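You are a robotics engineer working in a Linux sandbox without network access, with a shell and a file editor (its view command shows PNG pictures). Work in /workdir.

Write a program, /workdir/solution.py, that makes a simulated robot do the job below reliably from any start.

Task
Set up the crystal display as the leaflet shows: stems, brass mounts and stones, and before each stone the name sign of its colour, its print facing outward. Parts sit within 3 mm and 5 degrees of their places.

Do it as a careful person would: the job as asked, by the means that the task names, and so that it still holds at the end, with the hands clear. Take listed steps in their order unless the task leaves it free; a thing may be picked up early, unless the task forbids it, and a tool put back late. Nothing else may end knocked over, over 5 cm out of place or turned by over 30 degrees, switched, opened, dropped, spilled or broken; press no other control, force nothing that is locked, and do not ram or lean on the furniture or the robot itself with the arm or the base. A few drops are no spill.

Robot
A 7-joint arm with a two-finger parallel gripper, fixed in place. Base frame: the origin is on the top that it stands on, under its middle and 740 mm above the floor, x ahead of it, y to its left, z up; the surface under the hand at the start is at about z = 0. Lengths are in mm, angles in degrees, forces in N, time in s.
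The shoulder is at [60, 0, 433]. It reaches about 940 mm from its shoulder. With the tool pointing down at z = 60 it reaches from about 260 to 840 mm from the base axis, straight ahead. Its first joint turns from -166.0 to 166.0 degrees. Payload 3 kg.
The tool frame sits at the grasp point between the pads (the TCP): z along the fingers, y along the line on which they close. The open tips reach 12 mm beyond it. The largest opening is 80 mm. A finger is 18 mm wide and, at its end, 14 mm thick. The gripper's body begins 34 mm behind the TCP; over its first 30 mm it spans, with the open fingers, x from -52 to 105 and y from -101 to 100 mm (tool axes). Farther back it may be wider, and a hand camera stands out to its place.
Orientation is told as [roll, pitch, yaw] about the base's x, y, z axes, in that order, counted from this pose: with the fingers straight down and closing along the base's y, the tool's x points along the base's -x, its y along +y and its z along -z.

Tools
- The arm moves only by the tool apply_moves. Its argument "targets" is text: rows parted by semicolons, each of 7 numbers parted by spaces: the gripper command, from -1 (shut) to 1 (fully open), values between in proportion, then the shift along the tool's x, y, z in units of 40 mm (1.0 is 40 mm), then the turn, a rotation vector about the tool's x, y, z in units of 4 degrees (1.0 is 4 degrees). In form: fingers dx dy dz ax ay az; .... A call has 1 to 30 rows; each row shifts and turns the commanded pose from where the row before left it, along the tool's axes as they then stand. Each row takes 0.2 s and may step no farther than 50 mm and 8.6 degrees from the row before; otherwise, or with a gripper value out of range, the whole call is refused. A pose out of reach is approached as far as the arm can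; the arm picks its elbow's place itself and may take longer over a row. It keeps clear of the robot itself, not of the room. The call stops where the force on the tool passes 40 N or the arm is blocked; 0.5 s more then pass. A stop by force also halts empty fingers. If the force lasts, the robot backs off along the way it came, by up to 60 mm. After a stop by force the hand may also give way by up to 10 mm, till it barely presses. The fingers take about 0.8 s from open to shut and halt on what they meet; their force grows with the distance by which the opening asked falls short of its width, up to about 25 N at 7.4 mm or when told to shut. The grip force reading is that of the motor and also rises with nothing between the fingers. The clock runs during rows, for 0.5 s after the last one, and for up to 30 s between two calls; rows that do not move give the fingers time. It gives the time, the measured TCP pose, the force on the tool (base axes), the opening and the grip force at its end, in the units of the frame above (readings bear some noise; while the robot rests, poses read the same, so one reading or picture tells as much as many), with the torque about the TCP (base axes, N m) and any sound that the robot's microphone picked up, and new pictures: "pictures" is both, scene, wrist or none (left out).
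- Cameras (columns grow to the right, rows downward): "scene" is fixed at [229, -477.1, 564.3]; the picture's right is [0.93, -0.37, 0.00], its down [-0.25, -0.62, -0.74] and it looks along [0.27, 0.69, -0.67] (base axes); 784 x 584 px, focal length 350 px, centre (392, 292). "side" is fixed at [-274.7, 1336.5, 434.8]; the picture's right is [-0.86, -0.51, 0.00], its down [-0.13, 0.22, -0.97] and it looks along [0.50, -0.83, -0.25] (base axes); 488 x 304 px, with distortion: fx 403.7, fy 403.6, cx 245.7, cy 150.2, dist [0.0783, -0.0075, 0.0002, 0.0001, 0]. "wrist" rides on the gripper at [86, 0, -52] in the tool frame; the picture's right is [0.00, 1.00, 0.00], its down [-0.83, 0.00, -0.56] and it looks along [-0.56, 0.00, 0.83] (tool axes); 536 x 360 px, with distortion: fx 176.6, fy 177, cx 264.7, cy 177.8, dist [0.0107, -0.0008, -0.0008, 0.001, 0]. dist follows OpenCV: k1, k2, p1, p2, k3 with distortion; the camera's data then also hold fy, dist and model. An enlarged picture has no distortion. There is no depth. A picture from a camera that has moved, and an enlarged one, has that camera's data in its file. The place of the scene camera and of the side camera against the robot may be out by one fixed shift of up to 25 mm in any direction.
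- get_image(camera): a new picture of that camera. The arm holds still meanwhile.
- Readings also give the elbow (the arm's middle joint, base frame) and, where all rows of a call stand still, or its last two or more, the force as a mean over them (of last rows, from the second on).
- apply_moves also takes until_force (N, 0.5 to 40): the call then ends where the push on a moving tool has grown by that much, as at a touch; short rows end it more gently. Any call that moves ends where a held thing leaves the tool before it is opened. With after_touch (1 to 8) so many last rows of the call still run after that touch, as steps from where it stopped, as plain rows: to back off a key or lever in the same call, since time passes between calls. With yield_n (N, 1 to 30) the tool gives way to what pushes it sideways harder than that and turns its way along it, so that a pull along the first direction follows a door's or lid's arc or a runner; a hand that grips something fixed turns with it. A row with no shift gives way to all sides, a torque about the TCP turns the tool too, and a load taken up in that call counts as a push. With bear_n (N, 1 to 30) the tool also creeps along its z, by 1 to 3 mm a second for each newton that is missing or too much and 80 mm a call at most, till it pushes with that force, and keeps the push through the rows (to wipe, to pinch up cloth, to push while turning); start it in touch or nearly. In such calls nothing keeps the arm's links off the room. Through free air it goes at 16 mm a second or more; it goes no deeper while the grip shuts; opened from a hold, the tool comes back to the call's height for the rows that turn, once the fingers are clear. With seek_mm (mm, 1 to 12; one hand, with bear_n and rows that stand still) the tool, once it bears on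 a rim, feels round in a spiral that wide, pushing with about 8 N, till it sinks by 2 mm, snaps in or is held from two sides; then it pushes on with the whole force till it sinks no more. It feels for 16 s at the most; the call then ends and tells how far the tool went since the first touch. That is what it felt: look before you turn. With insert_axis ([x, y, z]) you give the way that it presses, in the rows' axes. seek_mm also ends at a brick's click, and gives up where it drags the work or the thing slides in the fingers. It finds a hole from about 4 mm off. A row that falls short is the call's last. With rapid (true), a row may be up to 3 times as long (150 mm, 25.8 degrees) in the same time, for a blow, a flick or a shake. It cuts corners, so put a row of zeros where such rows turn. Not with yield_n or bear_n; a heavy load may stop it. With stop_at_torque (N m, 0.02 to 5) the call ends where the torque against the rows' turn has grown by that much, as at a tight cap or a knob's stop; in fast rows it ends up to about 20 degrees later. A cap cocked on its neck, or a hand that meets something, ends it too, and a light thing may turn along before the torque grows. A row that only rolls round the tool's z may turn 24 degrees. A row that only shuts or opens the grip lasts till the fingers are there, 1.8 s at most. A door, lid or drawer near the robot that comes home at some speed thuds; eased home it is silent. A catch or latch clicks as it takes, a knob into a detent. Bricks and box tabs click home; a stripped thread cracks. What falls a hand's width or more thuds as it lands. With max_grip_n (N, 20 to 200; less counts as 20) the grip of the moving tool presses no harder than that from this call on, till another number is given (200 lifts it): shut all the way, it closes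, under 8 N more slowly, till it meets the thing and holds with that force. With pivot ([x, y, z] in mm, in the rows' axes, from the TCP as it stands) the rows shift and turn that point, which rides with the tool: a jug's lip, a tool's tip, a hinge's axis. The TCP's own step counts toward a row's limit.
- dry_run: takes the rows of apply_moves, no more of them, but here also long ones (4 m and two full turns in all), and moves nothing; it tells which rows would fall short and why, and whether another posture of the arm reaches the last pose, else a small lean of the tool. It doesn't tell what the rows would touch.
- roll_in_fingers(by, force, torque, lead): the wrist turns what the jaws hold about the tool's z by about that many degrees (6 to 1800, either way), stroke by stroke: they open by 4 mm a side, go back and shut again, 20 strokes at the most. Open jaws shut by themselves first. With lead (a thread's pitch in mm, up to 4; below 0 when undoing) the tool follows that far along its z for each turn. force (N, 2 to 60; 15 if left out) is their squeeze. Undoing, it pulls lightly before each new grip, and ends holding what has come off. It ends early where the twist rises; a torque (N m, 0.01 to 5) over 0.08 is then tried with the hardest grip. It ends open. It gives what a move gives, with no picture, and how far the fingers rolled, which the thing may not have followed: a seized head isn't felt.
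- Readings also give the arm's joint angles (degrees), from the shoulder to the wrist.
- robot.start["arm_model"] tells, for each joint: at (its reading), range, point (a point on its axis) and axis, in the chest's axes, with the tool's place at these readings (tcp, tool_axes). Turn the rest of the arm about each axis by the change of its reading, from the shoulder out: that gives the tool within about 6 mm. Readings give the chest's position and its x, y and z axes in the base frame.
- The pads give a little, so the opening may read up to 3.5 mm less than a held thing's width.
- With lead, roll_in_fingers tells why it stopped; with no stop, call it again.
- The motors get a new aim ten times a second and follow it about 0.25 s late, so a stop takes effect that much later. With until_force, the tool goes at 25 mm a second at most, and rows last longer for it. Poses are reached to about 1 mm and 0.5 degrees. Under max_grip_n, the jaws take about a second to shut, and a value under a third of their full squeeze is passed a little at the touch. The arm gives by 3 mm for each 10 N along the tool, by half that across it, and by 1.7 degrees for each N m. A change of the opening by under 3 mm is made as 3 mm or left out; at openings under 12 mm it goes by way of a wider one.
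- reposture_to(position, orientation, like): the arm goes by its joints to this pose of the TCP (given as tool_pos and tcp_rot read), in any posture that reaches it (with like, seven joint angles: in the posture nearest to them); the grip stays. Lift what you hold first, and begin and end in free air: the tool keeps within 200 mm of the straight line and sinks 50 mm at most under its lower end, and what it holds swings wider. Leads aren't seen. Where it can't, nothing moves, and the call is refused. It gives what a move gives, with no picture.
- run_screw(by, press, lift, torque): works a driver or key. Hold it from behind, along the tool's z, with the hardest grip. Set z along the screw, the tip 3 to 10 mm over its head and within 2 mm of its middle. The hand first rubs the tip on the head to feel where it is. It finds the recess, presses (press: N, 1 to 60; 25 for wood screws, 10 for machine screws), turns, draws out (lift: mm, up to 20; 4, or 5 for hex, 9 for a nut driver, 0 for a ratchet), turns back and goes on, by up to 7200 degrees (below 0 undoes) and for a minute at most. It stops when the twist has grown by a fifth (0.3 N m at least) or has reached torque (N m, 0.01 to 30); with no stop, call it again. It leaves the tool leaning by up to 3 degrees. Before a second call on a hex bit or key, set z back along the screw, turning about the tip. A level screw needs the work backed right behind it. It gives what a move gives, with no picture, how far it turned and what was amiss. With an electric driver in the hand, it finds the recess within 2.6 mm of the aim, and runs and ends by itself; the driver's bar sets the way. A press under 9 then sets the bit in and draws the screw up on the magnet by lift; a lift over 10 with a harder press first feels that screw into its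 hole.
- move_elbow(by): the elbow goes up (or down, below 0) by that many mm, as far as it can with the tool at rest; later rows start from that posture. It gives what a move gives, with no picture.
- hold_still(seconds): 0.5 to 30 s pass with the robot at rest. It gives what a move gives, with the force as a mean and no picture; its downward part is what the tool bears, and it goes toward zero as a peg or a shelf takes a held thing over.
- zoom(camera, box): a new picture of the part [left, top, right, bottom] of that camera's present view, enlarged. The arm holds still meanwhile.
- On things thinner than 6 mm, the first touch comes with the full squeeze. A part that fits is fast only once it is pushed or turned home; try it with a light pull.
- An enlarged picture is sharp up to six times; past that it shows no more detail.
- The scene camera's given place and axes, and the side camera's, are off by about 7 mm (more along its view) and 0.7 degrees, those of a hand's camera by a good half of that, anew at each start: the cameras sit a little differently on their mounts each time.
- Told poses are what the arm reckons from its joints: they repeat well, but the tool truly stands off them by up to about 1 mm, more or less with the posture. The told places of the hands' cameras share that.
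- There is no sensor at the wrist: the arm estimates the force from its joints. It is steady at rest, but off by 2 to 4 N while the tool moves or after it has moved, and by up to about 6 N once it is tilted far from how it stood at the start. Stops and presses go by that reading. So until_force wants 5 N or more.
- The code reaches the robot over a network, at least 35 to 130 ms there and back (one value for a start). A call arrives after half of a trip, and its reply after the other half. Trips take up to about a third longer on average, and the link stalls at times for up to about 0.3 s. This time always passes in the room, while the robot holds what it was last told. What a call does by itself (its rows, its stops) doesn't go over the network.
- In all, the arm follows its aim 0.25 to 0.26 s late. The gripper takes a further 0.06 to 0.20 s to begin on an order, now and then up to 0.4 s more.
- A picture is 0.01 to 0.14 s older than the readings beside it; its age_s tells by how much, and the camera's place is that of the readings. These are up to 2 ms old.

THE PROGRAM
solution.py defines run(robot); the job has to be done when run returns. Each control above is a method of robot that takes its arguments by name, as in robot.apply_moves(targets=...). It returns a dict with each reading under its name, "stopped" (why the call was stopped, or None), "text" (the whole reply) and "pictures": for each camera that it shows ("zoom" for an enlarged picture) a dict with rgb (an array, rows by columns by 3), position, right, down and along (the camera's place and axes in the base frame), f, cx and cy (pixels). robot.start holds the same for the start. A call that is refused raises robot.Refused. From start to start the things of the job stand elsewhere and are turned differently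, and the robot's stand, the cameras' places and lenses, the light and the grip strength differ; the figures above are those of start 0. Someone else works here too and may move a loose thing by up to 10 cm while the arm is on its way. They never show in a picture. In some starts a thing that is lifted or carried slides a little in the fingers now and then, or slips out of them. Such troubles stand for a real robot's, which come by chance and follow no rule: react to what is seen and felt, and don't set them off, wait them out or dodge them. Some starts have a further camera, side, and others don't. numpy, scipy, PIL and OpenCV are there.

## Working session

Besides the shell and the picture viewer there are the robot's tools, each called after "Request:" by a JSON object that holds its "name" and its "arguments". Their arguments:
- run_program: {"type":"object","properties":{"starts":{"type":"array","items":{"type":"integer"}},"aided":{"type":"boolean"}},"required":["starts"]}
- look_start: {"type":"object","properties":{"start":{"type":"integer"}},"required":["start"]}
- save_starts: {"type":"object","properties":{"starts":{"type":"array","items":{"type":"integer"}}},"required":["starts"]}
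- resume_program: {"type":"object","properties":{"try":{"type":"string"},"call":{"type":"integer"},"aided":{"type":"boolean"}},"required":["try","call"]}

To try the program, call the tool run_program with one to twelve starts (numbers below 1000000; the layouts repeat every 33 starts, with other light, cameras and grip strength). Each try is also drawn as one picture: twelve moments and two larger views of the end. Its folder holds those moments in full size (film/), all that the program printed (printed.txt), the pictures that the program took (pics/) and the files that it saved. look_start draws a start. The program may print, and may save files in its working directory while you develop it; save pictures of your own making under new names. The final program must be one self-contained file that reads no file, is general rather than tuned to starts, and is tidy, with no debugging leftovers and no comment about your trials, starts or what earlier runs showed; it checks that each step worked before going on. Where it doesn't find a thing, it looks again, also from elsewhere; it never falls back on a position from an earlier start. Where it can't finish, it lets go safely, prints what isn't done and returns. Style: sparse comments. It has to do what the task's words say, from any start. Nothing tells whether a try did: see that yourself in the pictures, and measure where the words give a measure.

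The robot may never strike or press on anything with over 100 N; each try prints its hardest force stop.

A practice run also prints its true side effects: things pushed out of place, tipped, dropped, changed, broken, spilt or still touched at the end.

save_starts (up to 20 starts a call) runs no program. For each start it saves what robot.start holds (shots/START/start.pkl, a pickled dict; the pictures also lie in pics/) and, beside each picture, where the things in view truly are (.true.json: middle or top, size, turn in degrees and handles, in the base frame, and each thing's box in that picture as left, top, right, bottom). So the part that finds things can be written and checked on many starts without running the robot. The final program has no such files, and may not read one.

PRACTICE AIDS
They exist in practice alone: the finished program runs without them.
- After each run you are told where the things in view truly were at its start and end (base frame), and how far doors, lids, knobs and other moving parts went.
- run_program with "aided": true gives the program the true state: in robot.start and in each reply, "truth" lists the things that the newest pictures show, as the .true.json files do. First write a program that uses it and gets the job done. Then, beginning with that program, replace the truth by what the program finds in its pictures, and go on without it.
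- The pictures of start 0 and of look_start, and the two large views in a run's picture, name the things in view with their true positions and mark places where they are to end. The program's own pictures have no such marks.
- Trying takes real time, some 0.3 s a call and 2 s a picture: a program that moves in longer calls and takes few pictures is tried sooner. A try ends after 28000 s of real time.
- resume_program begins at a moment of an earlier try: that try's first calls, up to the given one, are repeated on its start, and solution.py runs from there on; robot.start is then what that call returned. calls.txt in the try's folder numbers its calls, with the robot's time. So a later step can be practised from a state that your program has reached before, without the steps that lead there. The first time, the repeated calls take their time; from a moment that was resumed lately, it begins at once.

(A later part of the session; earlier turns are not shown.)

```bash
cd /workdir && wc -l src/* && cat src/80_build.py
```

```text
   161 src/10_kin.py
   129 src/20_view.py
   229 src/30_shapes.py
   134 src/40_fit.py
   108 src/45_layout.py
   340 src/47_scene.py
    37 src/48_leaflet.py
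   212 src/50_plan.py
   287 src/55_grasp.py
    81 src/60_arm.py
   365 src/70_job.py
   399 src/80_build.py
   289 src/90_run.py
  2771 total


# ---------------------------------------------------------------- carrying parts

PADS = np.array([(x, 0, z) for x in (-8, -4, 0, 4, 8) for z in (-5, 3, 11)], float)


def next_try(tried, spread):
    """The likeliest offset of a seat, given those at which the part did not go in."""
    spots = np.stack(np.meshgrid(*[np.linspace(-3, 3, 25)] * 2), -1).reshape(-1, 2)
    belief = np.exp(-0.5 * ((spots / spread) ** 2).sum(1))
    for spot in tried:
        belief *= 1 - 0.97 * np.exp(-(np.linalg.norm(spots - spot, axis=1) / 0.8) ** 6)
    return spots[belief.argmax()]


class Handler(Surveyor):
    """Takes parts up and sets them down."""

    def source(self, part):
        load, blocks = balls_of(part.shape, part.T), self.scene.blocks(part)
        lifts = np.arange(0, 40.0, 2)
        clear = hand_gaps([pose(z * Z) for z in lifts], load, blocks) > 1
        return Site(self.scene, part, part.T, max(lifts[clear.argmax()] + 6, 11), 7.0, avoid=self.failed)

    def target(self, part, holder, seat):
        T = holder.T @ seat if holder else seat
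        depth = holder.shape.height - seat[2, 3] if holder else 0.0
        return Site(self.scene, part, T, depth + HOVER, 4.0, T[:3, 3] + depth * Z, self.failed)

    def plan(self, part, holder, seat):
        """The best transfer; if either end of a fallen part will do for its top, it is left with the better one."""
        plans, either = [], (part.kind.name == 'stem' or part.unread) and lean_of(part.T) > 40
        for T in [part.T] + [part.T @ part.shape.over(X)] * bool(either):
            part.T = T
            plans.append((plan_transfer(self.source(part), self.target(part, holder, seat), self.arm.q), T))
        plan, part.T = min(plans, key=lambda p: p[0].cost if p[0] else np.inf)
        return plan

    def avoid(self, visit):
        """Makes a tool pose that did not work less welcome, or rules it out if the arm fell short of it."""
        self.failed.append((visit.at, np.inf if self.arm.short else 4.0))

    def locate(self, part, spread):
        view = self.arm.look(np.r_[part.points + spread, part.points - spread], 1.3)
        if part.holder:
            self.check_seat(part.root, view)
            found = self.measure(part, [view])
        else:
            found = self.refit(part, [view], (spread, spread, spread))
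        if found.score < FOUND and found.seen > 0.3:
            raise Missing(part)
        if found.score > FOUND:
            part.T = found.T

    def grasp(self, part, plan):
        arm, visit, planned = self.arm, plan.take, part.T
        arm.open_to(plan.grip.width + 14)
        self.travel(visit.q_empty)
        view = arm.look()
        if any([self.miss(view), self.notice(view)]):
            raise Trouble('things have been moved')
        for T, spread, step in ((visit.empty[0], 6, 20), (visit.at, 3, 3.5)):
            self.locate(part, spread)
            goal = part.T @ inv(planned) @ T
            if part.kind.round and lean_of(planned) < 30:
                goal = shifted(T, apply(part.T - planned, plan.grip.spot))
            if not arm.slide(goal, step, until_force=10) and arm.miss(goal) > 2.5:
                self.avoid(visit)
                arm.slide(visit.empty[0])
                arm.slide(visit.empty[1])
                raise Missing(part) if not part.holder else Trouble('the hand met something at the %s' % part)
        arm.settle(goal, 0.6, 2)
        tips = apply(arm.T, frame(-9, 9, 0, 0, 12))[:, 2].min() - part.points[:, 2].min()
        if 0 < tips < 3.5 and lean_of(planned) > 30:
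            arm.slide(shifted(arm.T, (0.2 - tips) * Z), step=1)
        arm.open_to(0)
        self.grip, held = plan.grip, inv(arm.T) @ part.T
        if not self.gripping():
            self.avoid(visit)
            self.let_go(visit)
            raise Missing(part) if not part.holder else Trouble('the fingers missed the %s' % part)
        return self.squared(held, plan.held)

    @staticmethod
    def squared(held, planned):
        """The pads centre a part between them and turn it to their faces."""
        spin = rotvec(held[:3, :3] @ planned[:3, :3].T)
        if abs(spin).max() > 8:
            spin = np.zeros(3)
        return pose([held[0, 3], planned[1, 3], held[2, 3]], turn(Y, spin[1]) @ planned[:3, :3])

    def let_go(self, visit):
        arm = self.arm
        self.part = None
        arm.open_to(max(arm.opening, self.grip.width) + 8)
        offset = arm.T[:3, 3] - visit.at[:3, 3]
        for T in visit.empty:
            arm.slide(pose(T[:3, 3] + offset, arm.T[:3, :3]))

    def take(self, part, plan):
        arm, visit = self.arm, plan.take
        self.held = self.taken = self.grasp(part, plan)
        offset = arm.T[:3, 3] - visit.at[:3, 3]
        for T in visit.loaded:
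            arm.slide(pose(T[:3, 3] + offset, arm.T[:3, :3]), step=10, until_force=25)
            if not self.gripping():
                arm.open_to(0)
            if arm.opening < min(3.0, self.grip.width / 2):
                self.avoid(visit)
                arm.slide(shifted(visit.loaded[-1], offset), until_force=15)
                if not part.holder:
                    raise Missing(part)
                self.locate(part, 3)
                raise Trouble('the %s stayed behind' % part)
        part.holder = part.seat = None
        self.part = part

    def hold_in(self, views):
        """Measures how the part lies in the fingers; tells whether it seems to have sagged or swung."""
        shape, tool = self.part.shape, self.arm.T
        down = unit(np.cross(np.cross(tool[:3, 1], -Z), tool[:3, 1]))
        pads = pose(tool[:3, 3], np.stack([np.cross(tool[:3, 1], down), tool[:3, 1], down], 1))
        for view in views:
            view.carry(tool @ inv(view.tool))

        def refined(T):
            return fit(shape, T, views, ways_in(tool, T, range(6)), (2, 1, 2, 1, 2, 2), (),
                       (0.5, 0.4, 0.6, 0.4, 0.7, 1), True)

        def merit(found):
            pinched = min(b.moved(found.T).distance(apply(tool, PADS)).min() for b in shape.blocks) < 0
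            return (found.score - 0.2) * np.sqrt(found.length) * pinched

        best = kept = refined(tool @ self.taken)
        starts = [(4, 0), (13, 0), (22, 0), (31, 0), (3, 10), (3, -10), (4, 22), (4, -22), (16, 15), (16, -15)]
        for sag, swing in starts[:1 if kept.score > 0.72 else None]:
            T = pads @ pose(sag * Z, turn(Y, swing)) @ inv(pads) @ tool @ self.taken
            aside = 1 + sag / 15 + 3 * bool(swing)
            found = refined(fit(shape, T, views, ways_in(pads, T, [0, 1, 2, 4]), (aside, 0.7, 5.5, 7), (),
                                (aside / 7, 0.4, 3, 3), True).T)
            if found.score > kept.score + 0.1 and merit(found) > merit(best):
                best = found
        self.held, self.part.T = inv(tool) @ best.T, best.T
        return best is not kept

    def looks_aside(self):
        """Pictures of the held part against two other backgrounds."""
        arm, start, views = self.arm, self.arm.T, []
        blocks = self.scene.blocks(self.part) + self.scene.room
        for side in (1, -1):
            way = moved(start, np.outer(np.arange(0, 13, 2), side * start[:3, 1] + Z))
            gap = free_gaps(way, self.balls(), blocks)
            arm.slide(way[(np.minimum.accumulate(gap) >= min(gap[0], 3)).sum() - 1], until_force=8)
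            self.check_grip()
            views.append(arm.look(np.r_[self.part.points, apply(arm.T @ self.taken, self.part.shape.points)], 1.5))
            arm.slide(start, until_force=8)
        return views

    def check_seat(self, holder, view):
        """Measures where the holder stands, which may lean in its own seat."""
        root = holder.root
        found = fit(root.shape, root.T, [view], FREE[[0, 1, 2, 5]], (3, 3, 2, 1), self.scene.blocks(root))
        if found.score < FOUND and found.seen > 0.12:
            self.find_again(root)
            raise Trouble('the base or a rack has been moved')
        root.T = found.T
        if holder is not root:
            found = self.measure(holder, [view])
            if found.score < FOUND - 0.1 and found.seen > 0.3:
                raise Missing(holder)
            holder.T = found.T

    def measure(self, part, views):
        """The fit of a seated part; from one view it is taken to be upright unless it clearly leans."""
        shape, home, single = part.shape, part.home, len(views) == 1
        blocks = self.scene.blocks(part, *[p for p in self.scene.parts if p.holder is part and p is self.part])
        level = fit(shape, home, views, FREE[:3], (2, 2, 1), blocks, (0.6, 0.6, 0.2))
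        if single and level.score > 0.62:
            return level
        if part.kind is SIGN:
            play = 8 if part.holder is self.scene.base else 14
            found = fit(shape, home, views, FREE[[0, 1, 2, 4]], (play / 12, 1.2, 0.6, play), blocks, (0.3, 0.5, 0.2, 4))
        else:
            foot = pose(home[:3, 3] * [1, 1, 0] + 22 * Z)
            T = fit(shape, home, views, ways_in(foot, home, [3, 4]), (5, 5), blocks).T
            found = fit(shape, T, views, FREE, (2, 2, 2, 4, 4, 4), blocks, (1, 1, 1, 2, 2, 2))
            ray = views[0].eye - apply(found.T, shape.middle)
            sunk = max(0.0, apply(home - found.T, shape.middle)[2]) * single
            found = found._replace(T=shifted(found.T, sunk * ray / ray[2]))
        return found if found.score > level.score + (0.12 if single else -0.05 * (part.kind is SIGN)) else level

    def line_up(self, holder, seat):
        """Brings the part to just over its seat."""
        arm, part, asides = self.arm, self.part, []
        for _ in range(4):
            site = self.target(part, holder, seat)
            visit = site.visit(self.grip, self.held, arm.q)
            if not visit:
                raise Trouble('the %s sits too awkwardly in the fingers' % part)
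            self.travel(visit.q_loaded)
            for last in (False, True):
                view = arm.look(np.r_[apply(arm.T @ self.held, part.shape.points), site.seat + ring(35, 0, 8),
                                      [site.seat * [1, 1, 0] + BASE_TOP * Z]])
                if self.hold_in(asides + [view]):
                    asides = self.looks_aside()
                    if self.hold_in(asides):
                        self.taken = self.held
                        if holder:
                            break
                if holder:
                    self.check_seat(holder, view)
                if last or not holder:
                    return visit
                goal = shifted(site.T @ upright(0, 0, 0, visit.turn) @ inv(self.held),
                               site.rise * Z + self.target(part, holder, seat).seat - site.seat)
                arm.slide(goal, step=10, until_force=8)
                self.check_grip()
        raise Trouble('the %s keeps sliding in the fingers' % part)

    def dab(self, aim, floor):
        """Lowers the part from a pose till it meets something or the tool is down at the floor."""
        arm = self.arm
        if not arm.slide(aim, step=6, until_force=8) and arm.miss(aim) > 3:
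            return None
        arm.settle(aim)
        start = arm.T
        arm.slide(shifted(start, (floor - start[2, 3]) * Z), step=0.8, until_force=6)
        self.check_grip()
        return start

    def feel_in(self, mouth, home, tries):
        """Dabs the part down around where its seat should be, till it goes home."""
        arm, tried, rim = self.arm, [], mouth[2, 3]
        across = unit(np.cross(Z, mouth[:3, 1]))
        axes = np.stack([across, np.cross(Z, across)])
        if self.grip.perches and self.dab(shifted(mouth, 5 * across + 3 * Z), rim - 4) is not None:
            rim = arm.T[2, 3] + 0.3
            arm.slide(shifted(arm.T, 2.5 * Z), step=2.5)
        for _ in range(tries):
            aim = shifted(mouth, next_try(tried, (1.1, 0.7)) @ axes + (rim + 2 - mouth[2, 3]) * Z)
            start = self.dab(aim, rim - 3.5)
            if start is None or (arm.short and rim - arm.T[2, 3] < 2.5):
                break
            tried.append(axes @ (start - mouth)[:3, 3])
            if rim - arm.T[2, 3] > 1.6:
                rim = max(rim - 1.2, arm.T[2, 3] + 1)
                if self.push_home(home):
                    return home[2, 3] - arm.T[2, 3] < 4.5
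            arm.slide(shifted(arm.T, max(rim + 2 - arm.T[2, 3], 2) * Z), step=2.5)
        return False

    def put(self, holder, seat):
        arm, part = self.arm, self.part
        part.trials += 1
        for tries in (6, 14):
            visit = self.line_up(holder, seat)
            site = self.target(part, holder, seat)
            spin = upright(0, 0, 0, visit.turn) @ inv(self.held)
            home = (holder.home @ seat if holder else seat) @ spin
            mouth = shifted(home, site.seat - apply(home @ self.held, (0, 0, 0)))
            if not holder:
                arm.slide(shifted(home, 10 * Z), step=6, until_force=8)
                arm.slide(shifted(home, -20 * Z), step=1.5, until_force=6)
                break
            if self.feel_in(mouth, home, tries):
                break
            self.avoid(visit)
            arm.slide(shifted(mouth, HOVER * Z), step=6)
        else:
            raise Trouble('the %s does not go in' % part)
        self.check_grip()
        arm.slide(shifted(arm.T, 0.5 * Z))
        part.holder, part.seat, part.local, part.trials = holder, seat if holder else None, seat, 0
        self.let_go(visit)
        if lean_of(seat) > 30:
            self.forget(part)
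        elif not holder:
            self.locate(part, 8)
        else:
            self.confirm(part, [arm.look(part.points, 1.6)])

    def push_home(self, home):
        """Lowers the part in its seat; tells whether it went down without jamming."""
        arm, drop, start = self.arm, self.grip.drop, self.arm.T
        for force in (7, 15):
            arm.slide(shifted(arm.T, (home[2, 3] + (2 if drop else -6) - arm.T[2, 3]) * Z), step=1.5, until_force=force)
            off = (home - arm.T)[:3, 3]
            jammed = arm.stopped and -off[2] > 2.5 + drop * self.grip.perches
            if jammed and arm.miss(start) < 2:
                break
            if np.hypot(*off[:2]) > 1.5:
                arm.slide(shifted(arm.T, off * [1, 1, 0] * (1 - 0.8 / np.hypot(*off[:2])) + 0.5 * Z), step=1.5)
            if not jammed:
                return True
        return False

    def sits(self, part, views):
        """Whether the views show a part in its seat, rather than askew or riding high; None if it isn't there."""
        shape, found = part.shape, self.measure(part, views)
        if part.kind.name != 'stone':
            blocks = self.scene.blocks(part)
            low = fit(shape, found.T, views, FREE[:3], (2, 2, 1), blocks, (0.6, 0.6, 0.2), True)
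            high = fit(shape, shifted(part.home, 6 * Z), views, FREE[:5], (2, 2, 4, 12, 6), blocks,
                       (0.6, 1, 3, 8, 3), True)
            if high.score > max(low.score + 0.04, FOUND) and apply(high.T - part.home, shape.middle)[2] > 1.8:
                part.T = high.T
                return False
        if found.score < FOUND:
            return None
        part.T = found.T
        off = np.linalg.norm(apply(found.T - part.home, shape.middle))
        return part.kind is SIGN or (off < 2.4 and lean_of(found.T) < 3.5)

    def view_again(self, parts, views):
        """Adds a slanting view of some seated parts, unlike the others, which are brought into line with it."""
        root, before = parts[0].root, parts[0].root.T
        pts = np.concatenate([np.r_[p.points, p.middle * [1, 1, 0] + ring(50, root.shape.height, 8)] for p in parts])
        fronts = [side * p.home[:3, 0] for p in parts if p.kind is SIGN for side in (-1, 1)[:2 - p.unread]]
        aslant = facing(*fronts) if fronts else lambda sight: 6 * shortfall(angle(sight, -Z), 40)
        novel = unlike([pts.mean(0) - v.eye for v in views])
        view = self.see(pts, 240, lambda sight: aslant(sight) + novel(sight))
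        self.check_seat(root, view)
        for other in views:
            other.carry(root.T @ inv(before))
        views.append(view)

    def confirm(self, part, views):
        """Makes sure of a seated part, with further views if need be; a sign seen edge-on looks like its slot."""
        colour, verdict = part.colour, None
        for more in range(4):
            if more:
                self.view_again([part], views)
            if more and part.unread:
                self.read_sign(part, views[-1:])
                if part.colour != colour or np.trace(part.T[:3, :3].T @ part.home[:3, :3]) < 0:
                    verdict = False
                    break
            if len(views) > (part.kind is SIGN):
                verdict = self.sits(part, views[-3:])
                if verdict:
                    return
        if verdict is None:
            raise Missing(part)
        part.seat = part.local
        raise Askew(part)

    def straighten(self, sign):
        """Stands a sign upright that leans in its slot."""
        for allowed in (1.2, 1.3, 1.5, 1.9):
            plan = np.linalg.norm(sign.sway) > allowed and plan_righting(self.scene, sign, self.arm.q, self.rng)
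            if plan:
                self.stroke(sign, *plan)
                self.confirm(sign, [])

    def drag(self, handle, shift):
        """Pulls the base or the sign rack along by a sign that stands in it."""
        arm, holder = self.arm, handle.holder
        plan = self.plan_drag(handle, shift)
        if not plan:
            raise Trouble('found no way to move the base or a rack')
        self.grasp(handle, plan)
        start = arm.T
        arm.slide(shifted(start, shift), step=4, until_force=35)
        arm.settle(shifted(start, shift), 0.5, 2)
        holder.T = shifted(holder.T, (arm.T - start)[:3, 3] * [1, 1, 0])
        self.let_go(plan.leave)
        self.see_rack(holder, 45, lambda: along(-Z, 50))

    def stroke(self, part, q, poses):
        """Sets the shut fingers at a part and moves it along."""
        arm, (_, first, last, end) = self.arm, poses
        arm.open_to(0)
        self.travel(q)
        if arm.slide(shifted(first, 12 * Z), until_force=8):
            arm.settle(shifted(first, 12 * Z), 0.5, 3)
            arm.slide(shifted(first, -5 * pressed(part) * Z), step=1.5, until_force=6)
        if arm.miss(first) < 6:
            begin = arm.T
            arm.slide(shifted(begin, -1.8 * pressed(part) * Z), step=1)
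            goal = shifted(arm.T, (last - first + begin - arm.T)[:3, 3] * [1, 1, 0])
            if arm.slide(goal, step=4, until_force=12) and part.holder:
                arm.settle(goal, 0.4, 3)
            part.T = shifted(part.T, (arm.T - begin)[:3, 3])
        arm.slide(shifted(arm.T, 4 * Z), step=2)
        arm.slide(shifted(arm.T, (end - last)[:3, 3] - 4 * Z))

    def push(self, part, far=False):
        """Moves a loose part that can't be gripped toward the open; tells whether there was a way."""
        plan = plan_push(self.scene, part, self.arm.q, self.rng, far)
        if plan:
            self.stroke(part, *plan)
            self.forget(part)
        return bool(plan)

    def plan_drag(self, handle, shift):
        source = self.source(handle)
        with self.scene.supposing({handle.holder: shifted(handle.holder.T, shift)}):
            return plan_transfer(source, self.source(handle), self.arm.q)
```

```bash
cd /workdir && cat src/90_run.py src/60_arm.py
```

```text
# ---------------------------------------------------------------- the job

class Place:
    """A seat of the display, with the part that belongs into it."""

    def __init__(self, kind, colour, seat, below=None):
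        self.kind, self.colour, self.seat, self.below = kind, colour, seat, below
        self.part = None


def places_of(design):
    """Signs, stems, mounts and stones; within each step the order leaves the hand most room."""
    signs = [Place(SIGN, colour, pose((SLOT_X, y, BASE_TOP - SIGN.depth))) for (colour, _), y in zip(design, PLACES)]
    stems = [Place(STEMS[n], None, pose((HOLE_X, y, BASE_TOP - STEMS[n].depth))) for (_, n), y in zip(design, PLACES)]
    mounts = [Place(MOUNT, None, pose((0, 0, p.kind.shape.height - MOUNT.depth)), p) for p in stems]
    stones = [Place(STONES[c], c, pose((0, 0, MOUNT.shape.height - STONES[c].depth)), p)
              for (c, _), p in zip(design, mounts)]
    rising = np.argsort([n for _, n in design], kind='stable')
    return ([signs[k] for k in (2, 0, 4, 1, 3)] + [stems[k] for k in rising[::-1]]
            + [mounts[k] for k in rising] + [stones[k] for k in rising])


class Builder(Handler):
    """Builds the display, clearing the way and mending mishaps as it goes."""

    places = ()

    def holder(self, place):
        return place.below.part if place.below else self.scene.base

    def spare(self, kind, colour):
        used = [p.part for p in self.places]
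        return [p for p in self.scene.parts if p.kind is kind and p.colour == colour and p not in used]

    def clearings(self, part):
        """Two roomy spots on the mat within easy reach."""
        pts = mat_grid(self.scene.table, 0, 25.0, 70).reshape(-1, 3)
        room, spots = roominess(self.scene, part, pts), []
        for k in np.argsort(0.04 * np.linalg.norm(pts - part.middle, axis=1) - room)[:300]:
            if len(spots) < 2 and room[k] > 45 and all(np.linalg.norm(pts[k] - s) > 120 for s in spots):
                spots.append(pts[k])
        return spots

    def parking(self, part):
        """Holders and seats where a part can be stood up in between, the roomiest first."""
        scene = self.scene
        rack, seats = {'sign': (scene.sign_rack, SIGN_SEATS), 'stem': (scene.stem_rack, STEM_SEATS)}.get(
            part.kind.name, (None, None))
        if not rack:
            return [(None, upright(*s, yaw)) for s in self.clearings(part) for yaw in (0, 25)]
        others = [b for p in scene.parts for b in p.blocks]
        seats = [s for s in seats if min(b.distance(apply(rack.T @ s, 28 * Z)) for b in others) > 12]
        seats.sort(key=lambda s: abs(np.linalg.norm((rack.T @ s)[:2, 3]) - 480))
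        return [(rack, s @ upright(0, 0, 0, t)) for s in seats for t in (0, 180)[:1 + (rack is scene.sign_rack)]]

    def bedding(self, part, leans):
        """Poses a little over the clearings in which a part can be let go to lie there."""
        beds = []
        for R, spot, yaw in itertools.product(leans, self.clearings(part), self.rng.permutation(every(45))):
            T = upright(*spot, yaw) @ pose(R=R) @ pose(-part.shape.middle)
            beds.append((None, shifted(T, (14 - apply(T, part.shape.points)[:, 2].min()) * Z)))
        return beds

    def move(self, part, plan, holder, seat):
        self.take(part, plan)
        self.vacate(part)
        self.put(holder, seat)
        return True

    def vacate(self, part):
        for place in self.places:
            if place.part and place.part.rests_on(part):
                place.part = None

    def park(self, part, options, onward=None):
        """Sets a part down at the first option that it can be taken to and where the onward test holds."""
        for holder, seat in options:
            plan = self.plan(part, holder, seat)
            with self.scene.supposing({part: (holder, seat)}):
                good = plan and (not onward or onward())
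            if good:
                return self.move(part, plan, holder, seat)
        return False

    def rescue(self, part, onward):
        """Stands up a part that has fallen, or else brings it to where that is easier."""
        beds = self.bedding(part, [part.T[:3, :3] if lean_of(part.T) < 125 else turn(Y, 95)])
        return (self.park(part, self.parking(part), onward) or self.park(part, self.parking(part))
                or self.park(part, beds[:8], onward) or self.park(part, beds)
                or (not part.holder and self.push(part)))

    def dig_out(self, part, onward=None):
        """Parks a part, or else the nearest one that may be in the way."""
        parts = self.scene.parts
        near = [p for p in parts if p is not part and np.linalg.norm(p.middle - part.middle) < 140
                and (not p.holder or part.fallen) and not any(q.holder is p for q in parts)]
        near.sort(key=lambda p: np.linalg.norm(p.middle - part.middle) + 100 * bool(p.holder))
        return (self.park(part, self.parking(part), onward) or any(self.park(p, self.parking(p)) for p in near)
                or (not part.holder and self.push(part, far=True)))

    def make_room(self):
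        """Moves those loose parts beforehand that signs and stems would shut in."""
        scene = self.scene
        for part in [p for p in scene.parts if not p.holder and scene.base.blocks[0].distance(p.middle) < 110]:
            for _ in range(3):
                with scene.supposing(self.furnished()):
                    spots = self.parking(part)[:2]
                    free = any(plan and plan.cost < 7.5 for plan in (self.plan(part, *s) for s in spots))
                if free or part not in scene.parts or not self.attempt(self.dig_out, part):
                    break

    def furnished(self):
        """Signs and stems as they will stand in the base."""
        moves = {}
        for place in self.places:
            spare = [p for p in self.spare(place.kind, place.colour) if p not in moves]
            if spare and not place.below and not place.part:
                moves[spare[0]] = self.scene.base, place.seat
        return moves

    def shift_for(self, holder, works):
        """A sign to pull at and a small shift of its holder after which the test holds."""
        scene = self.scene
        handles = sorted((p for p in scene.parts if p.holder is holder and p.kind is SIGN),
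                         key=lambda p: np.linalg.norm(p.local[:2, 3]))
        others = [b for t in scene.things + scene.parts if t.root is not holder for b in t.blocks] + STAND[1:2]
        rim = balls_of(holder.shape, holder.T)
        away = unit((holder.middle - SHOULDER) * [1, 1, 0])
        for length, heading in itertools.product((30, 44), (0, 30, -30, 60, -60, 90, -90, 120, -120, 150, -150, 180)):
            shift = length * turn(Z, heading) @ away
            if hand_gaps([pose(shift * part) for part in (0.5, 1)], rim, others).min() > 5:
                with scene.supposing({holder: shifted(holder.T, shift)}):
                    good = works()
                handle = good and next((h for h in handles if self.plan_drag(h, shift)), None)
                if handle:
                    return handle, shift
        return None, None

    def reach_sign(self, part, place):
        """Makes way for a sign that can't go straight into its slot."""
        scene = self.scene

        def direct():
            return self.plan(part, scene.base, place.seat)

        if self.park(part, self.parking(part), direct):
            return True
        for holder in (scene.sign_rack, scene.base):
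            if not holder.origin:
                handle, shift = self.shift_for(holder, direct)
                if handle:
                    holder.origin = [holder.T]
                    self.drag(handle, shift)
                    return True
        return self.dig_out(part, direct)

    def restore_base(self):
        base = self.scene.base
        for _ in range(3):
            shift = (base.origin[0] - base.T)[:3, 3] * [1, 1, 0]
            handles = sorted((p for p in self.scene.parts if p.holder is base and p.kind is SIGN),
                             key=lambda p: abs(p.local[1, 3]))
            handle = next((h for h in handles if np.linalg.norm(shift) > 1 and self.plan_drag(h, shift)), None)
            if handle:
                self.drag(handle, shift + 0.5 * unit(shift))

    def fill(self, place):
        """One move toward filling a place; tells whether any could be made."""
        holder, part = self.holder(place), self.part
        if not part:
            return self.fetch(place, holder)
        if part.kind is not place.kind or part.colour != place.colour or part.trials > 1:
            return self.set_down()
        self.put(holder, place.seat)
        place.part = part
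        return True

    def fetch(self, place, holder):
        """Takes up a part for a place, a fallen one first, or else makes way for that."""
        def direct():
            return self.plan(part, holder, place.seat)

        parts = self.spare(place.kind, place.colour)
        if not parts:
            return self.search(place.kind, place.colour)
        parts.sort(key=lambda p: (p.holder is not holder, not p.fallen, p.root is self.scene.base,
                                  np.linalg.norm(p.middle - holder.middle)))
        for part in parts:
            plan = direct()
            if plan:
                self.take(part, plan)
                return True
            if part.fallen and self.rescue(part, direct):
                return True
        for part in parts:
            if self.reach_sign(part, place) if part.kind is SIGN and not part.fallen else self.dig_out(part, direct):
                return True
        return False

    def set_down(self):
        """Frees the hand: stands the part up somewhere or, failing that, lays it on the mat."""
        part = self.part
        part.T = self.arm.T @ self.held
        leans = [turn(Y, tilt) @ DOWN @ self.held[:3, :3] for tilt in (0, -25, 25, -45, 45)]
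        leans.sort(key=lambda R: abs(lean_of(R) - 90))
        for holder, seat in self.parking(part) * (part.trials < 3) + self.bedding(part, leans):
            if self.target(part, holder, seat).visit(self.grip, self.held, self.arm.q):
                self.put(holder, seat)
                return True
        return False

    def attempt(self, action, *args):
        """Runs a step; after a mishap it corrects the scene and tells that another try is worth it."""
        going = True
        try:
            going = action(*args)
        except Trouble as trouble:
            print('Trouble:', trouble)
            if isinstance(trouble, Mishap):
                self.vacate(trouble.part)
            if isinstance(trouble, Missing):
                self.forget(trouble.part)
        self.recover()
        return going

    def complete(self, places):
        """Fills the places of one step, coming back to those that did not work at first."""
        for _ in range(3):
            for place in places:
                for _ in range(12):
                    if place.part or not self.holder(place) or not self.attempt(self.fill, place):
                        break

    def build(self):
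        self.places = places_of(self.take_stock())
        signs, *steps = [self.places[k:k + len(PLACES)] for k in range(0, len(self.places), len(PLACES))]
        self.make_room()
        signs.sort(key=self.urgency)
        for again in range(3):
            self.complete(signs)
            if self.scene.base.origin and not again:
                self.attempt(self.restore_base)
            if not again:
                self.attempt(self.inspect)
                self.complete(signs)
            for places in steps:
                self.complete(places)
            self.attempt(self.inspect)
            if all(place.part for place in self.places):
                return

    def urgency(self, place):
        """Signs go first if they are shut in or are best gripped by their ends; the middle one leads."""
        plans = [self.plan(p, self.scene.base, place.seat) for p in self.spare(SIGN, place.colour)]
        if not any(plans):
            return 1
        return 2 * (plans[0].grip.width < 20 and place.seat[1, 3] != 0)

    def inspect(self):
        """Checks every sign and the top of every column, and straightens the signs."""
        tops = [p.part for p in self.places if p.part and not any(q.below is p and q.part for q in self.places)]
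        for y in (-90, 0, 90):
            near, views = [p for p in tops if abs((inv(self.scene.base.T) @ p.T)[1, 3] - y) < 50], []
            for _ in range(2 if near else 0):
                self.view_again(near, views)
            for part in near:
                self.attempt(self.confirm, part, list(views))
        for place in self.places:
            if place.kind is SIGN and place.part:
                self.attempt(self.straighten, place.part)

    def finish(self):
        if self.part:
            self.attempt(self.set_down)
        self.arm.slide(shifted(self.arm.T, max(0, 320 - self.arm.T[2, 3]) * Z), until_force=10)
        for place in self.places:
            if not place.part:
                print('Not done:', Thing(place.kind.shape, place.seat, place.kind, place.colour))


def run(robot):
    builder = Builder(robot)
    try:
        builder.build()
    except Trouble as trouble:
        print('Not done:', trouble)
    builder.finish()


# ---------------------------------------------------------------- driving the arm

FINEST = 0.19


class Arm:
    """The robot's controls in terms of poses, with its latest readings."""

    def __init__(self, robot):
        self.robot = robot
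        self.grip = 1.0
        self.error = np.eye(4)
        self.read(robot.start)

    def read(self, reply):
        self.reply = reply
        R = Rotation.from_euler('xyz', reply['tcp_rot'], degrees=True).as_matrix() @ DOWN
        self.T = pose(reply['tool_pos'], R)
        self.q = np.array(reply['joint angles'], float)
        self.opening = float(reply['gripper_width'])
        self.force = np.array(reply['ft_force'], float)
        self.stopped = reply['stopped']
        self.short = 'out of reach' in reply.get('text', '')

    def rows(self, start, goal, step, rest=0):
        shift, spin = goal[:3, 3] - start[:3, 3], rotvec(start[:3, :3].T @ goal[:3, :3])
        count = int(np.clip(np.ceil(max(np.linalg.norm(shift) / step, np.linalg.norm(spin) / 6)), 1, 30 - rest))
        rows = [np.r_[self.grip, (start[:3, :3] @ turn(spin, k / count)).T @ shift / count / 40, spin / count / 4]
                for k in range(count)]
        rows += [np.r_[self.grip, np.zeros(6)]] * rest
        return ';'.join(' '.join('%.5f' % v for v in row) for row in rows)

    def miss(self, goal):
        return np.linalg.norm(goal[:3, 3] - self.T[:3, 3])

    def slide(self, goal, step=20.0, rest=0, **options):
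        """Moves the tool in a straight line; tells whether it went unhindered."""
        self.read(self.robot.apply_moves(targets=self.rows(self.T, goal, step, rest), **options))
        return not self.stopped and self.miss(goal) < 3

    def settle(self, goal, within=0.35, tries=5):
        """Corrects the small sideways miss that a move leaves."""
        for _ in range(tries):
            miss = (goal - self.T)[:3, 3]
            if np.hypot(*miss[:2]) < within:
                return
            self.slide(pose(self.T[:3, 3] + miss * [0.7, 0.7, 0.5], goal[:3, :3]))

    def open_to(self, width):
        self.grip = float(np.clip(width / 40 - 1, -1, 1))
        self.slide(self.T, rest=2)

    def hop(self, q):
        T = tool_pose(q)
        angles = Rotation.from_matrix(T[:3, :3] @ DOWN.T).as_euler('xyz', degrees=True)
        try:
            self.read(self.robot.reposture_to(position=T[:3, 3].tolist(), orientation=angles.tolist(),
                                              like=q.tolist()))
        except self.robot.Refused:
            for step in np.linspace(self.q, q, int(abs(q - self.q).max() / 8) + 2)[1:]:
                if not self.slide(tool_pose(step)):
                    return False
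        return not self.stopped and self.miss(T) < 6

    def look(self, around=None, border=1.15):
        """A wrist picture, enlarged to the given points if there are any."""
        if around is None:
            picture = self.robot.get_image(camera='wrist')['pictures']['wrist']
        else:
            lens = self.robot.start['pictures']['wrist']
            size = np.array(lens['rgb'].shape[1::-1], float)
            c = apply(inv(self.T @ CAMERA @ self.error), around)
            uv = np.clip(c[:, :2] / np.maximum(c[:, 2:], 1) * lens['f'] + [lens['cx'], lens['cy']], 0, size)
            least = max(1 / 6, FINEST * lens['f'] / np.linalg.norm(c, axis=1).min())
            half = size / 2 * min(max((np.ptp(uv, axis=0) * border / size).max(), least), 0.99)
            middle = np.clip((uv.min(0) + uv.max(0)) / 2, half, size - half)
            frame_box = np.r_[middle - half, middle + half].round(1).tolist()
            picture = self.robot.zoom(camera='wrist', box=frame_box)['pictures']['zoom']
        return View(picture, self.T, self.opening).mount(self.error)
```

```bash
cd /workdir && cat src/55_grasp.py
```

```text
# ---------------------------------------------------------------- choosing grasps

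HOVER = 22.0


def shortfall(gap, enough):
    return np.maximum(0, 1 - gap / enough) ** 2


def within_reach(poses):
    wrist = poses[:, :3, 3] - 207 * poses[:, :3, 2]
    return np.linalg.norm(wrist - SHOULDER, axis=1) < 810


class Visit(NamedTuple):
    """How the tool takes or sets down a part; both ways lead from that spot out into free air."""
    cost: float
    turn: float
    at: np.ndarray
    empty: list
    loaded: list
    q_empty: np.ndarray
    q_loaded: np.ndarray


class Site:
    """A pose at which a part is taken or set down, among the things around it."""

    def __init__(self, scene, part, T, rise, margin, seat=None, avoid=()):
        self.kind, self.T, self.rise, self.margin, self.seat, self.avoid = part.kind, T, rise, margin, seat, avoid
        self.blocks, self.low = scene.blocks(part) + scene.room, [scene.low]
        self.own = [b.moved(T) for b in part.shape.blocks]
        self.turned = np.array([T @ upright(0, 0, 0, t) for t in part.kind.turns])

    def drop(self, grip):
        return 0.0 if self.seat is None else grip.drop

    def screen(self, grip, helds):
        """Tool poses for each hold and each turn of the part, and what they cost the hand alone."""
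        poses = (self.turned @ np.linalg.inv(helds)[:, None]).reshape(-1, 4, 4)
        poses[:, 2, 3] += self.drop(grip)
        tilt = np.degrees(np.arccos(np.clip(-poses[:, 2, 2], -1, 1)))
        costs = np.where((tilt < 72) & (abs(poses[:, 2, 1]) < 0.35) & within_reach(poses), (tilt / 42) ** 2, np.inf)
        costs += 6 * abs(poses[:, 2, 1])
        for T, price in self.avoid:
            costs[(abs(poses - T)[:, :3] < [0.2, 0.2, 0.2, 20]).all((1, 2))] += price
        for balls, blocks, least, price in (
                (finger_balls(grip.width + 2 * self.margin), self.blocks, 0.8, lambda gap: 2 * shortfall(gap, 5)),
                (HAND_BALLS, self.blocks, 2.5, lambda gap: 3 * shortfall(gap, 10) + shortfall(gap, 30)),
                (OPEN_HAND, GUARDED, 0.8, lambda gap: shortfall(gap, 8)),
                (HAND_BALLS, self.own * (self.seat is None), 1.5, lambda gap: 0)):
            i = np.isfinite(costs)
            gap = hand_gaps(poses[i], balls, blocks)
            costs[i] += np.where(gap > least, price(gap), np.inf)
        return poses.reshape(len(helds), -1, 4, 4), costs.reshape(len(helds), -1)

    def leg(self, start, way, balls, load, blocks):
        """The end of a straight way out into free air, its least clearance and its length."""
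        steps = np.arange(0, 230, 10.0)
        poses = np.array([shifted(start, way * s) for s in steps])
        gap, free = free_gaps(poses, balls, blocks), hand_gaps(poses, balls, self.low)
        if load is not None:
            gap = np.minimum(gap, hand_gaps(poses, load, self.blocks))
            free = np.minimum(free, hand_gaps(poses, load, self.low))
        passable = np.minimum.accumulate(gap) > 0.8
        k = np.argmax(np.minimum(np.minimum(gap, free), 22) * (steps > 10) - 0.03 * steps - 99 * ~passable)
        price = steps[k] / 300 + 2 * shortfall(min(gap[k], free[k]), 20) + 2 * shortfall(gap[:k + 1].min(), 6)
        return poses[k], price if passable[k] and gap[k] > 6 else np.inf

    def hidden(self, tool, held):
        """How much of the seat the camera can't see from a tool pose."""
        pts = self.seat + ring(12, 0, 8)
        eye = (tool @ CAMERA)[:3, 3]
        blocks = [b.moved(tool @ held) for b in self.kind.shape.blocks] + [b.grown(-1) for b in self.blocks]
        return np.any([b.hides(eye, pts) for b in blocks], 0).mean()

    def ways(self, at, held, grip):
        spread, shut = hand_balls(grip.width + 2 * self.margin), hand_balls(grip.width)
        pts = apply(held, self.kind.shape.points)
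        depth = -pts[abs(pts[:, 0]) < max(abs(pts[:, 0]).min() + 1, 30), 2].min()
        back = shifted(at, -max(depth + 20, 12) * at[:3, 2])
        risen = shifted(at, (self.rise - self.drop(grip)) * Z)
        if min(free_gaps(np.linspace(at, back, 6), spread, self.blocks).min(),
               free_gaps(np.linspace(at, risen, 6), shut, self.blocks).min()) < 0.8:
            return None
        cost, paths = 0.0, []
        for start, balls, load, blocks in ((back, spread, None, self.blocks + self.own),
                                           (risen, shut, balls_of(self.kind.shape, held), self.blocks)):
            options = []
            for way in (Z, -at[:3, 2], unit(Z - at[:3, 2]))[:1 + 2 * (at[2, 2] > -0.995)]:
                end, price = self.leg(start, way, balls, load, blocks)
                if load is not None and self.seat is not None:
                    price += 3 * min(self.hidden(T, held) for T in (start, end)) ** 2
                options.append((price, [start, end]))
            price, path = min(options, key=lambda o: o[0])
            cost, paths = cost + price, paths + [path]
        return (cost, paths) if cost < np.inf else None

    def visit(self, grip, held, start=None, limit=np.inf):
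        """The best way to hold the part here, with the part at the pose held in the tool."""
        (poses,), (costs,) = self.screen(grip, held[None])
        ranked = []
        for i in np.nonzero(costs < limit)[0]:
            found = best_postures([poses[i]], self.blocks, start)
            if found:
                ranked.append((costs[i] + found[0][0], i))
        best, tried = None, 0
        for floor, i in sorted(ranked):
            if floor > (best.cost if best else limit) or tried == 4:
                break
            ways = self.ways(poses[i], held, grip)
            if not ways:
                continue
            price, (empty, loaded) = ways
            chain = [poses[i]] + empty + empty[:1] + [poses[i]] + loaded
            for effort, trail in best_postures(chain, self.blocks, start):
                tried += 1
                if not best or costs[i] + price + effort < best.cost:
                    best = Visit(costs[i] + price + effort, self.kind.turns[i], poses[i], empty, loaded,
                                 trail[2], trail[-1])
        return best

    def hold(self, grip, tilt):
        """The part's pose in the tool, which keeps its fingertips off the top that the part lies on."""
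        held, lean = grip.held(tilt), lean_of(self.T)
        if lean < 30:
            return held
        slant = np.radians(np.sign(tilt) * (abs(tilt) - lean))
        up = np.array([np.sin(slant), 0, -np.cos(slant)])
        above = apply(self.T, grip.spot)[2] - apply(self.T, self.kind.shape.points)[:, 2].min()
        sunk = (apply(held, grip.spot) - [[9, 0, 12], [-9, 0, 12]]) @ up
        return shifted(held, -up * max(0.0, sunk.max() + 1.5 - above))


class Transfer(NamedTuple):
    cost: float
    grip: Grip
    held: np.ndarray
    take: Visit
    leave: Visit


def plan_transfer(source, target, start=None, patience=25):
    """The best grasp that serves at both sites; the awkward ones are tried only if the plain ones serve badly."""
    best, tilts = None, np.arange(-175, 180, 5)
    tilts = tilts[(abs(abs(tilts) - lean_of(source.T)) < 72) & (abs(abs(tilts) - lean_of(target.T)) < 72)]
    for plain in (True, False):
        options = []
        for grip in source.kind.grips:
            some = tilts[((tilts % 10 == 0) & (grip.cost < 2)) == plain]
            if len(some) and not (best and grip.cost > best.cost - 1.5):
                helds = np.array([source.hold(grip, tilt) for tilt in some])
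                first, second = (site.screen(grip, helds)[1].min(1) for site in (source, target))
                options += [(grip.cost + a + b, b, grip, held) for a, b, held in zip(first, second, helds)
                            if a + b < np.inf]
        for floor, rest, grip, held in sorted(options, key=lambda o: o[0])[:patience * (1 if plain else 3)]:
            limit = best.cost - grip.cost - 0.4 if best else np.inf
            if best and floor > best.cost - 1.2:
                break
            take = source.visit(grip, held, start, limit - rest - 0.4)
            leave = take and target.visit(grip, held, take.q_loaded, limit - take.cost)
            if leave and (not best or grip.cost + take.cost + leave.cost < best.cost):
                best = Transfer(grip.cost + take.cost + leave.cost, grip, held, take, leave)
        if best and best.cost < 5.5:
            break
    return best


def roominess(scene, part, pts):
    """How free and how easy to reach some spots on the mat are."""
    blocks = scene.blocks(part) + [b.grown(25) for b in scene.base.blocks]
    room = np.min([b.distance(pts * [1, 1, 0] + z * Z) for b in blocks for z in (15, 85)], 0)
    reach = abs(np.linalg.norm(pts[:, :2] - SHOULDER[:2], axis=1) - 470)
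    return np.where(scene.on_mat(pts, 70), np.minimum(room, 130), -90) - 0.5 * np.maximum(reach - 90, 0)


def pressed(part):
    """Signs and stems are drawn along under the fingertips; other parts are pushed from the side."""
    return part.kind.name in ('sign', 'stem')


def touches(scene, part, rng, count=12000):
    """Random tool poses with the shut fingers at a part, ways to go from there, and the spots that touch."""
    square = np.radians([yaw_of(t.T) for t in scene.things] + [np.degrees(np.arctan2(*part.T[1::-1, 2]))])
    headings = np.where(rng.random((2, count)) < 0.4, rng.uniform(0, 2 * np.pi, (2, count)),
                        rng.choice(square, (2, count)) + np.pi / 2 * rng.integers(0, 4, (2, count)))
    tilts = np.radians(rng.choice([0, 0, 0, 7, -7, 15, -15, 30, -30, 42, -42, 55, -55], count))
    poses, ways = np.tile(np.eye(4), (count, 1, 1)), about_z(headings[1])[:, :, 0]
    poses[:, :3, :3] = about_z(headings[0]) @ Rotation.from_rotvec(np.outer(tilts, Y)).as_matrix() @ DOWN
    tips = np.c_[np.where(tilts, -9 * np.sign(tilts), rng.uniform(-7, 7, count)), rng.uniform(-11, 11, count),
                 np.full(count, 12.0)]
    balls = balls_of(part.shape, part.T)
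    balls = rng.choice(balls[balls[:, 2] > balls[:, 2].max() - 1.5] if part.holder else balls, count)
    if pressed(part):
        poses[:, :3, 3] = balls[:, :3] + balls[:, 3:] * Z - np.einsum('nij,nj->ni', poses[:, :3, :3], tips)
        return poses, ways, tips
    poses[:, :3, 3] = balls[:, :3] - 22 * ways + rng.uniform(-10, 10, (count, 3))
    poses[:, 2, 3] = part.points[:, 2].min() + 1.5 + 12 * np.cos(tilts) + 9 * abs(np.sin(tilts))
    ahead = poses.copy()
    ahead[:, :3, 3] += 10 * ways
    before, after = (hand_gaps(p, finger_balls(0), part.blocks) for p in (poses, ahead))
    return [a[(before > 2) & (after < -2)] for a in (poses, ways, tips)]


def moved(T, shifts):
    return [shifted(T, s) for s in shifts]


def best_stroke(options, blocks, start):
    """Joints to begin at and the tool poses for the best of some strokes, each a merit, a first and a last pose."""
    balls, lifts = hand_balls(0), np.outer(np.arange(0, 81, 10.0), Z)
    for merit, first, last in sorted(options, key=lambda o: -o[0])[:150]:
        if merit > -np.inf and min(free_gaps(moved(T, lifts), balls, blocks).min() for T in (first, last)) > 1.2:
            stroke = [shifted(first, lifts[-1]), first, last, shifted(last, lifts[-1])]
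            for _, trail in best_postures(stroke[::-1], blocks, start):
                return trail[-1], stroke
    return None


def plan_push(scene, part, start, rng, far):
    """A stroke by which shut fingers move a loose part: far, or to more room."""
    blocks, balls, load = scene.blocks(part) + scene.room, hand_balls(0), balls_of(part.shape, part.T)
    steps = np.r_[0:20:4, 20:161:10].astype(float)
    poses, ways, tips = touches(scene, part, rng)
    clear, options = free_gaps(poses, balls, blocks), []
    for k in np.nonzero((clear > 1.2) & (hand_gaps(poses, HAND_BALLS, part.blocks) > 2))[0][:500]:
        T, shifts = poses[k], np.outer(steps, ways[k])
        axis = part.T[:3, 2]
        lag = (shifts - np.outer(shifts @ axis, axis)) / 2 * (part.kind.name == 'stem')
        free = ((free_gaps(moved(T, shifts), balls, blocks) > 1.2)
                & (hand_gaps(moved(pose(2 * Z), shifts - lag), load, blocks) > -1.5)
                & (abs(tips[k] - 12 * Z - lag @ T[:3, :3]) < [10.5, 14.5, 0.7]).all(1))
        room = roominess(scene, part, part.middle + shifts - lag)
        gain = room - room[0] + steps * far
        merits = np.where(np.minimum.accumulate(free) & (gain > 1.5), gain - 0.02 * steps, -np.inf)
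        aside = abs(np.cross(ways[k], part.middle - T[:3, 3])[2]) * (0.05 if pressed(part) else 1)
        options.append((merits.max() + min(clear[k], 3) - aside - angle(T[:3, 2], -Z) / 15,
                        T, shifted(T, shifts[merits.argmax()])))
    return best_stroke(options, blocks, start)


def plan_righting(scene, sign, start, rng):
    """A stroke by which shut fingers draw the top of a leaning sign back over its foot."""
    blocks = scene.blocks(sign) + scene.room
    firsts, _, tips = touches(scene, sign, rng, 5000)
    lasts = pose(-1.2 * sign.sway) @ firsts
    clear = np.minimum(*[free_gaps(poses, hand_balls(0), blocks) for poses in (firsts, lasts)])
    merits = np.minimum(clear, 15) - 40 * firsts[:, 2, 2] - 0.5 * np.hypot(tips[:, 0], abs(tips[:, 1]) - 5)
    return best_stroke(zip(np.where(clear > 1.2, merits, -np.inf), firsts, lasts), blocks, start)


def plan_view(scene, pts, distance, start, balls, wish):
    """A posture from which the camera sees some points from about that far; wish prices the line of sight."""
    middle, blocks = pts.mean(0), scene.blocks() + scene.room
    options = []
    for yaw, tilt, scale in itertools.product(every(30), (-30, -10, 10, 30), (1, 1.35, 1.8)):
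        R = turn(Z, yaw) @ turn(Y, tilt) @ DOWN
        for slant in (38, 20):
            sight = R @ turn(Y, -slant) @ Z
            T = pose(middle - sight * distance * scale - R @ CAMERA[:3, 3], R)
            options.append((wish(sight) + 3 * (scale - 1) + 0.4 * (slant < 30), T))
    poses = np.array([T for _, T in options])
    fine = within_reach(poses) & (free_gaps(poses, balls, blocks + [scene.low]) > 22)
    best = np.inf, None
    for cost, T in sorted((o for o, ok in zip(options, fine) if ok), key=lambda o: o[0]):
        if cost > best[0] - 0.3:
            break
        eye = (T @ CAMERA)[:3, 3]
        cost += 8 * np.any([b.grown(-1).hides(eye, pts) for b in blocks], 0).mean()
        if cost < best[0] - 0.3:
            for effort, trail in best_postures([T], blocks, start):
                best = min(best, (cost + effort, trail[0]), key=lambda b: b[0])
    return best[1]


def along(way, within=15):
    return lambda sight: (angle(sight, way) / within) ** 2


def unlike(sights):
    return lambda sight: (angle(sight, -Z) / 50) ** 2 + 12 * sum(shortfall(angle(sight, s), 55) for s in sights)


def facing(*normals):
    return lambda sight: 25 * shortfall(max(-sight @ n for n in normals), 0.6) + (angle(sight, -Z) / 90) ** 2
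```

```bash
cd /workdir && for s in 70 84; do echo == $s; grep -nE 'passed|40 N|hop False' runs/028_start$s/printed.txt | cut -c1-260; done; grep -v '^$' runs/028_start70/printed.txt | tail -22 | cut -c1-170
```

```text
== 70
1636:   hop False [-2. -7.  1.  4. -2.  2.  2.] the held thing left the tool; the commanded pose is now the measured one
2676:   slide [0. 0. 4.]  miss [ 0.8 -0.5 -3.9] F [1.2 2.  1.9] w 0.0 stopped in row 2: the force on the tool passed its limit at 40 N (the readings are from after the stop); the commanded pose is now the measured one 
== 84
769:   slide [ 25.38 -15.99   0.  ] {'until_force': 35} miss [-7.48  6.99  0.1 ] F [-0.4 -0.1  2.5] w 4.0 stopped in row 8: the force on the tool passed its limit at 40 N (the readings are from after the stop); the commanded pose is now the measured one 
TILT pink name sign 0 t=2012
   slide [ -0.06  -0.14 -17.58] {'until_force': 6} miss [0.16 0.14 4.68] F [0.4 0.1 1.3] w 0.0 stopped in row 11: the force on the tool changed by as much as was asked; t
   slide [ 0.   0.  -1.8]  miss [0.  0.5 1.7] F [ 0.3 -1.2  7.6] w 0.0  
TILT pink name sign 6 t=2013
   slide [ 3.53 -0.51  0.  ] {'until_force': 12} miss [-0.83  0.31  0.3 ] F [-1.  -0.4  7.7] w 0.0  
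   slide [ 0.58 -0.22 -0.15]  miss [-0.28  0.12  0.15] F [-1.9  0.6  7.1] w 0.0  
   slide [ 0.37 -0.15 -0.15]  miss [-0.27  0.15  0.15] F [-2.5  0.8  7. ] w 0.0  
   slide [ 0.3  -0.15 -0.15]  miss [-0.2   0.15  0.15] F [-2.3  1.   7.3] w 0.0  
   slide [0. 0. 4.]  miss [ 2.1 -1.1 -2.4] F [ 0.4  1.4 -0.4] w 0.0  
   slide [ 0.  0. 76.]  miss [-0.8 -0.5 -0.5] F [ 1.5  0.4 -0.8] w 0.0  
   fit#245 check_seat BASE score 0.84 seen 0.06 d [0.1  0.14 0.24] [ 0.    0.   -0.02]
   hop True [ 18.   0. -18.  -0.  -1.   0.   0.] None
   fit#246 check_seat BASE score 0.90 seen 0.22 d [ 0.41 -0.14 -0.24] [0.   0.   0.23]
   fit#246 measure SIGN.shape score 0.66 seen 1.24 d [ 2.52  0.25 -0.01] [0. 0. 0.]
   fit#246 measure SIGN.shape score 0.68 seen 1.27 d [ 1.48  0.36 -0.01] [-0.02  4.51 -0.  ]
   fit#246 sits SIGN.shape score 0.66 seen 1.27 d [-0.01  0.01  0.  ] [0. 0. 0.]
   fit#246 sits SIGN.shape score 0.57 seen 1.25 d [ 1.05  0.39 -5.34] [-0.04  0.16  0.  ]
SITS pink sign [ 1.48  0.36 -0.01] lean 4.5 sway 2.8 [245, 246] err [ 0.8 -0.3 -0.3] lean 5/6
   slide [  0.    0.  194.1] {'until_force': 10} miss [ 1.  -0.1 -0.3] F [-0.1  1.3 -1.3] w 0.0  
BASE [280.59 169.53  -0.34] 0.25178001512982784
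EVAL 16 worst 1.8 [('pink name sign', [0.7, 0.6, 0.3], 6)]
END real 1742 clock 2038
```

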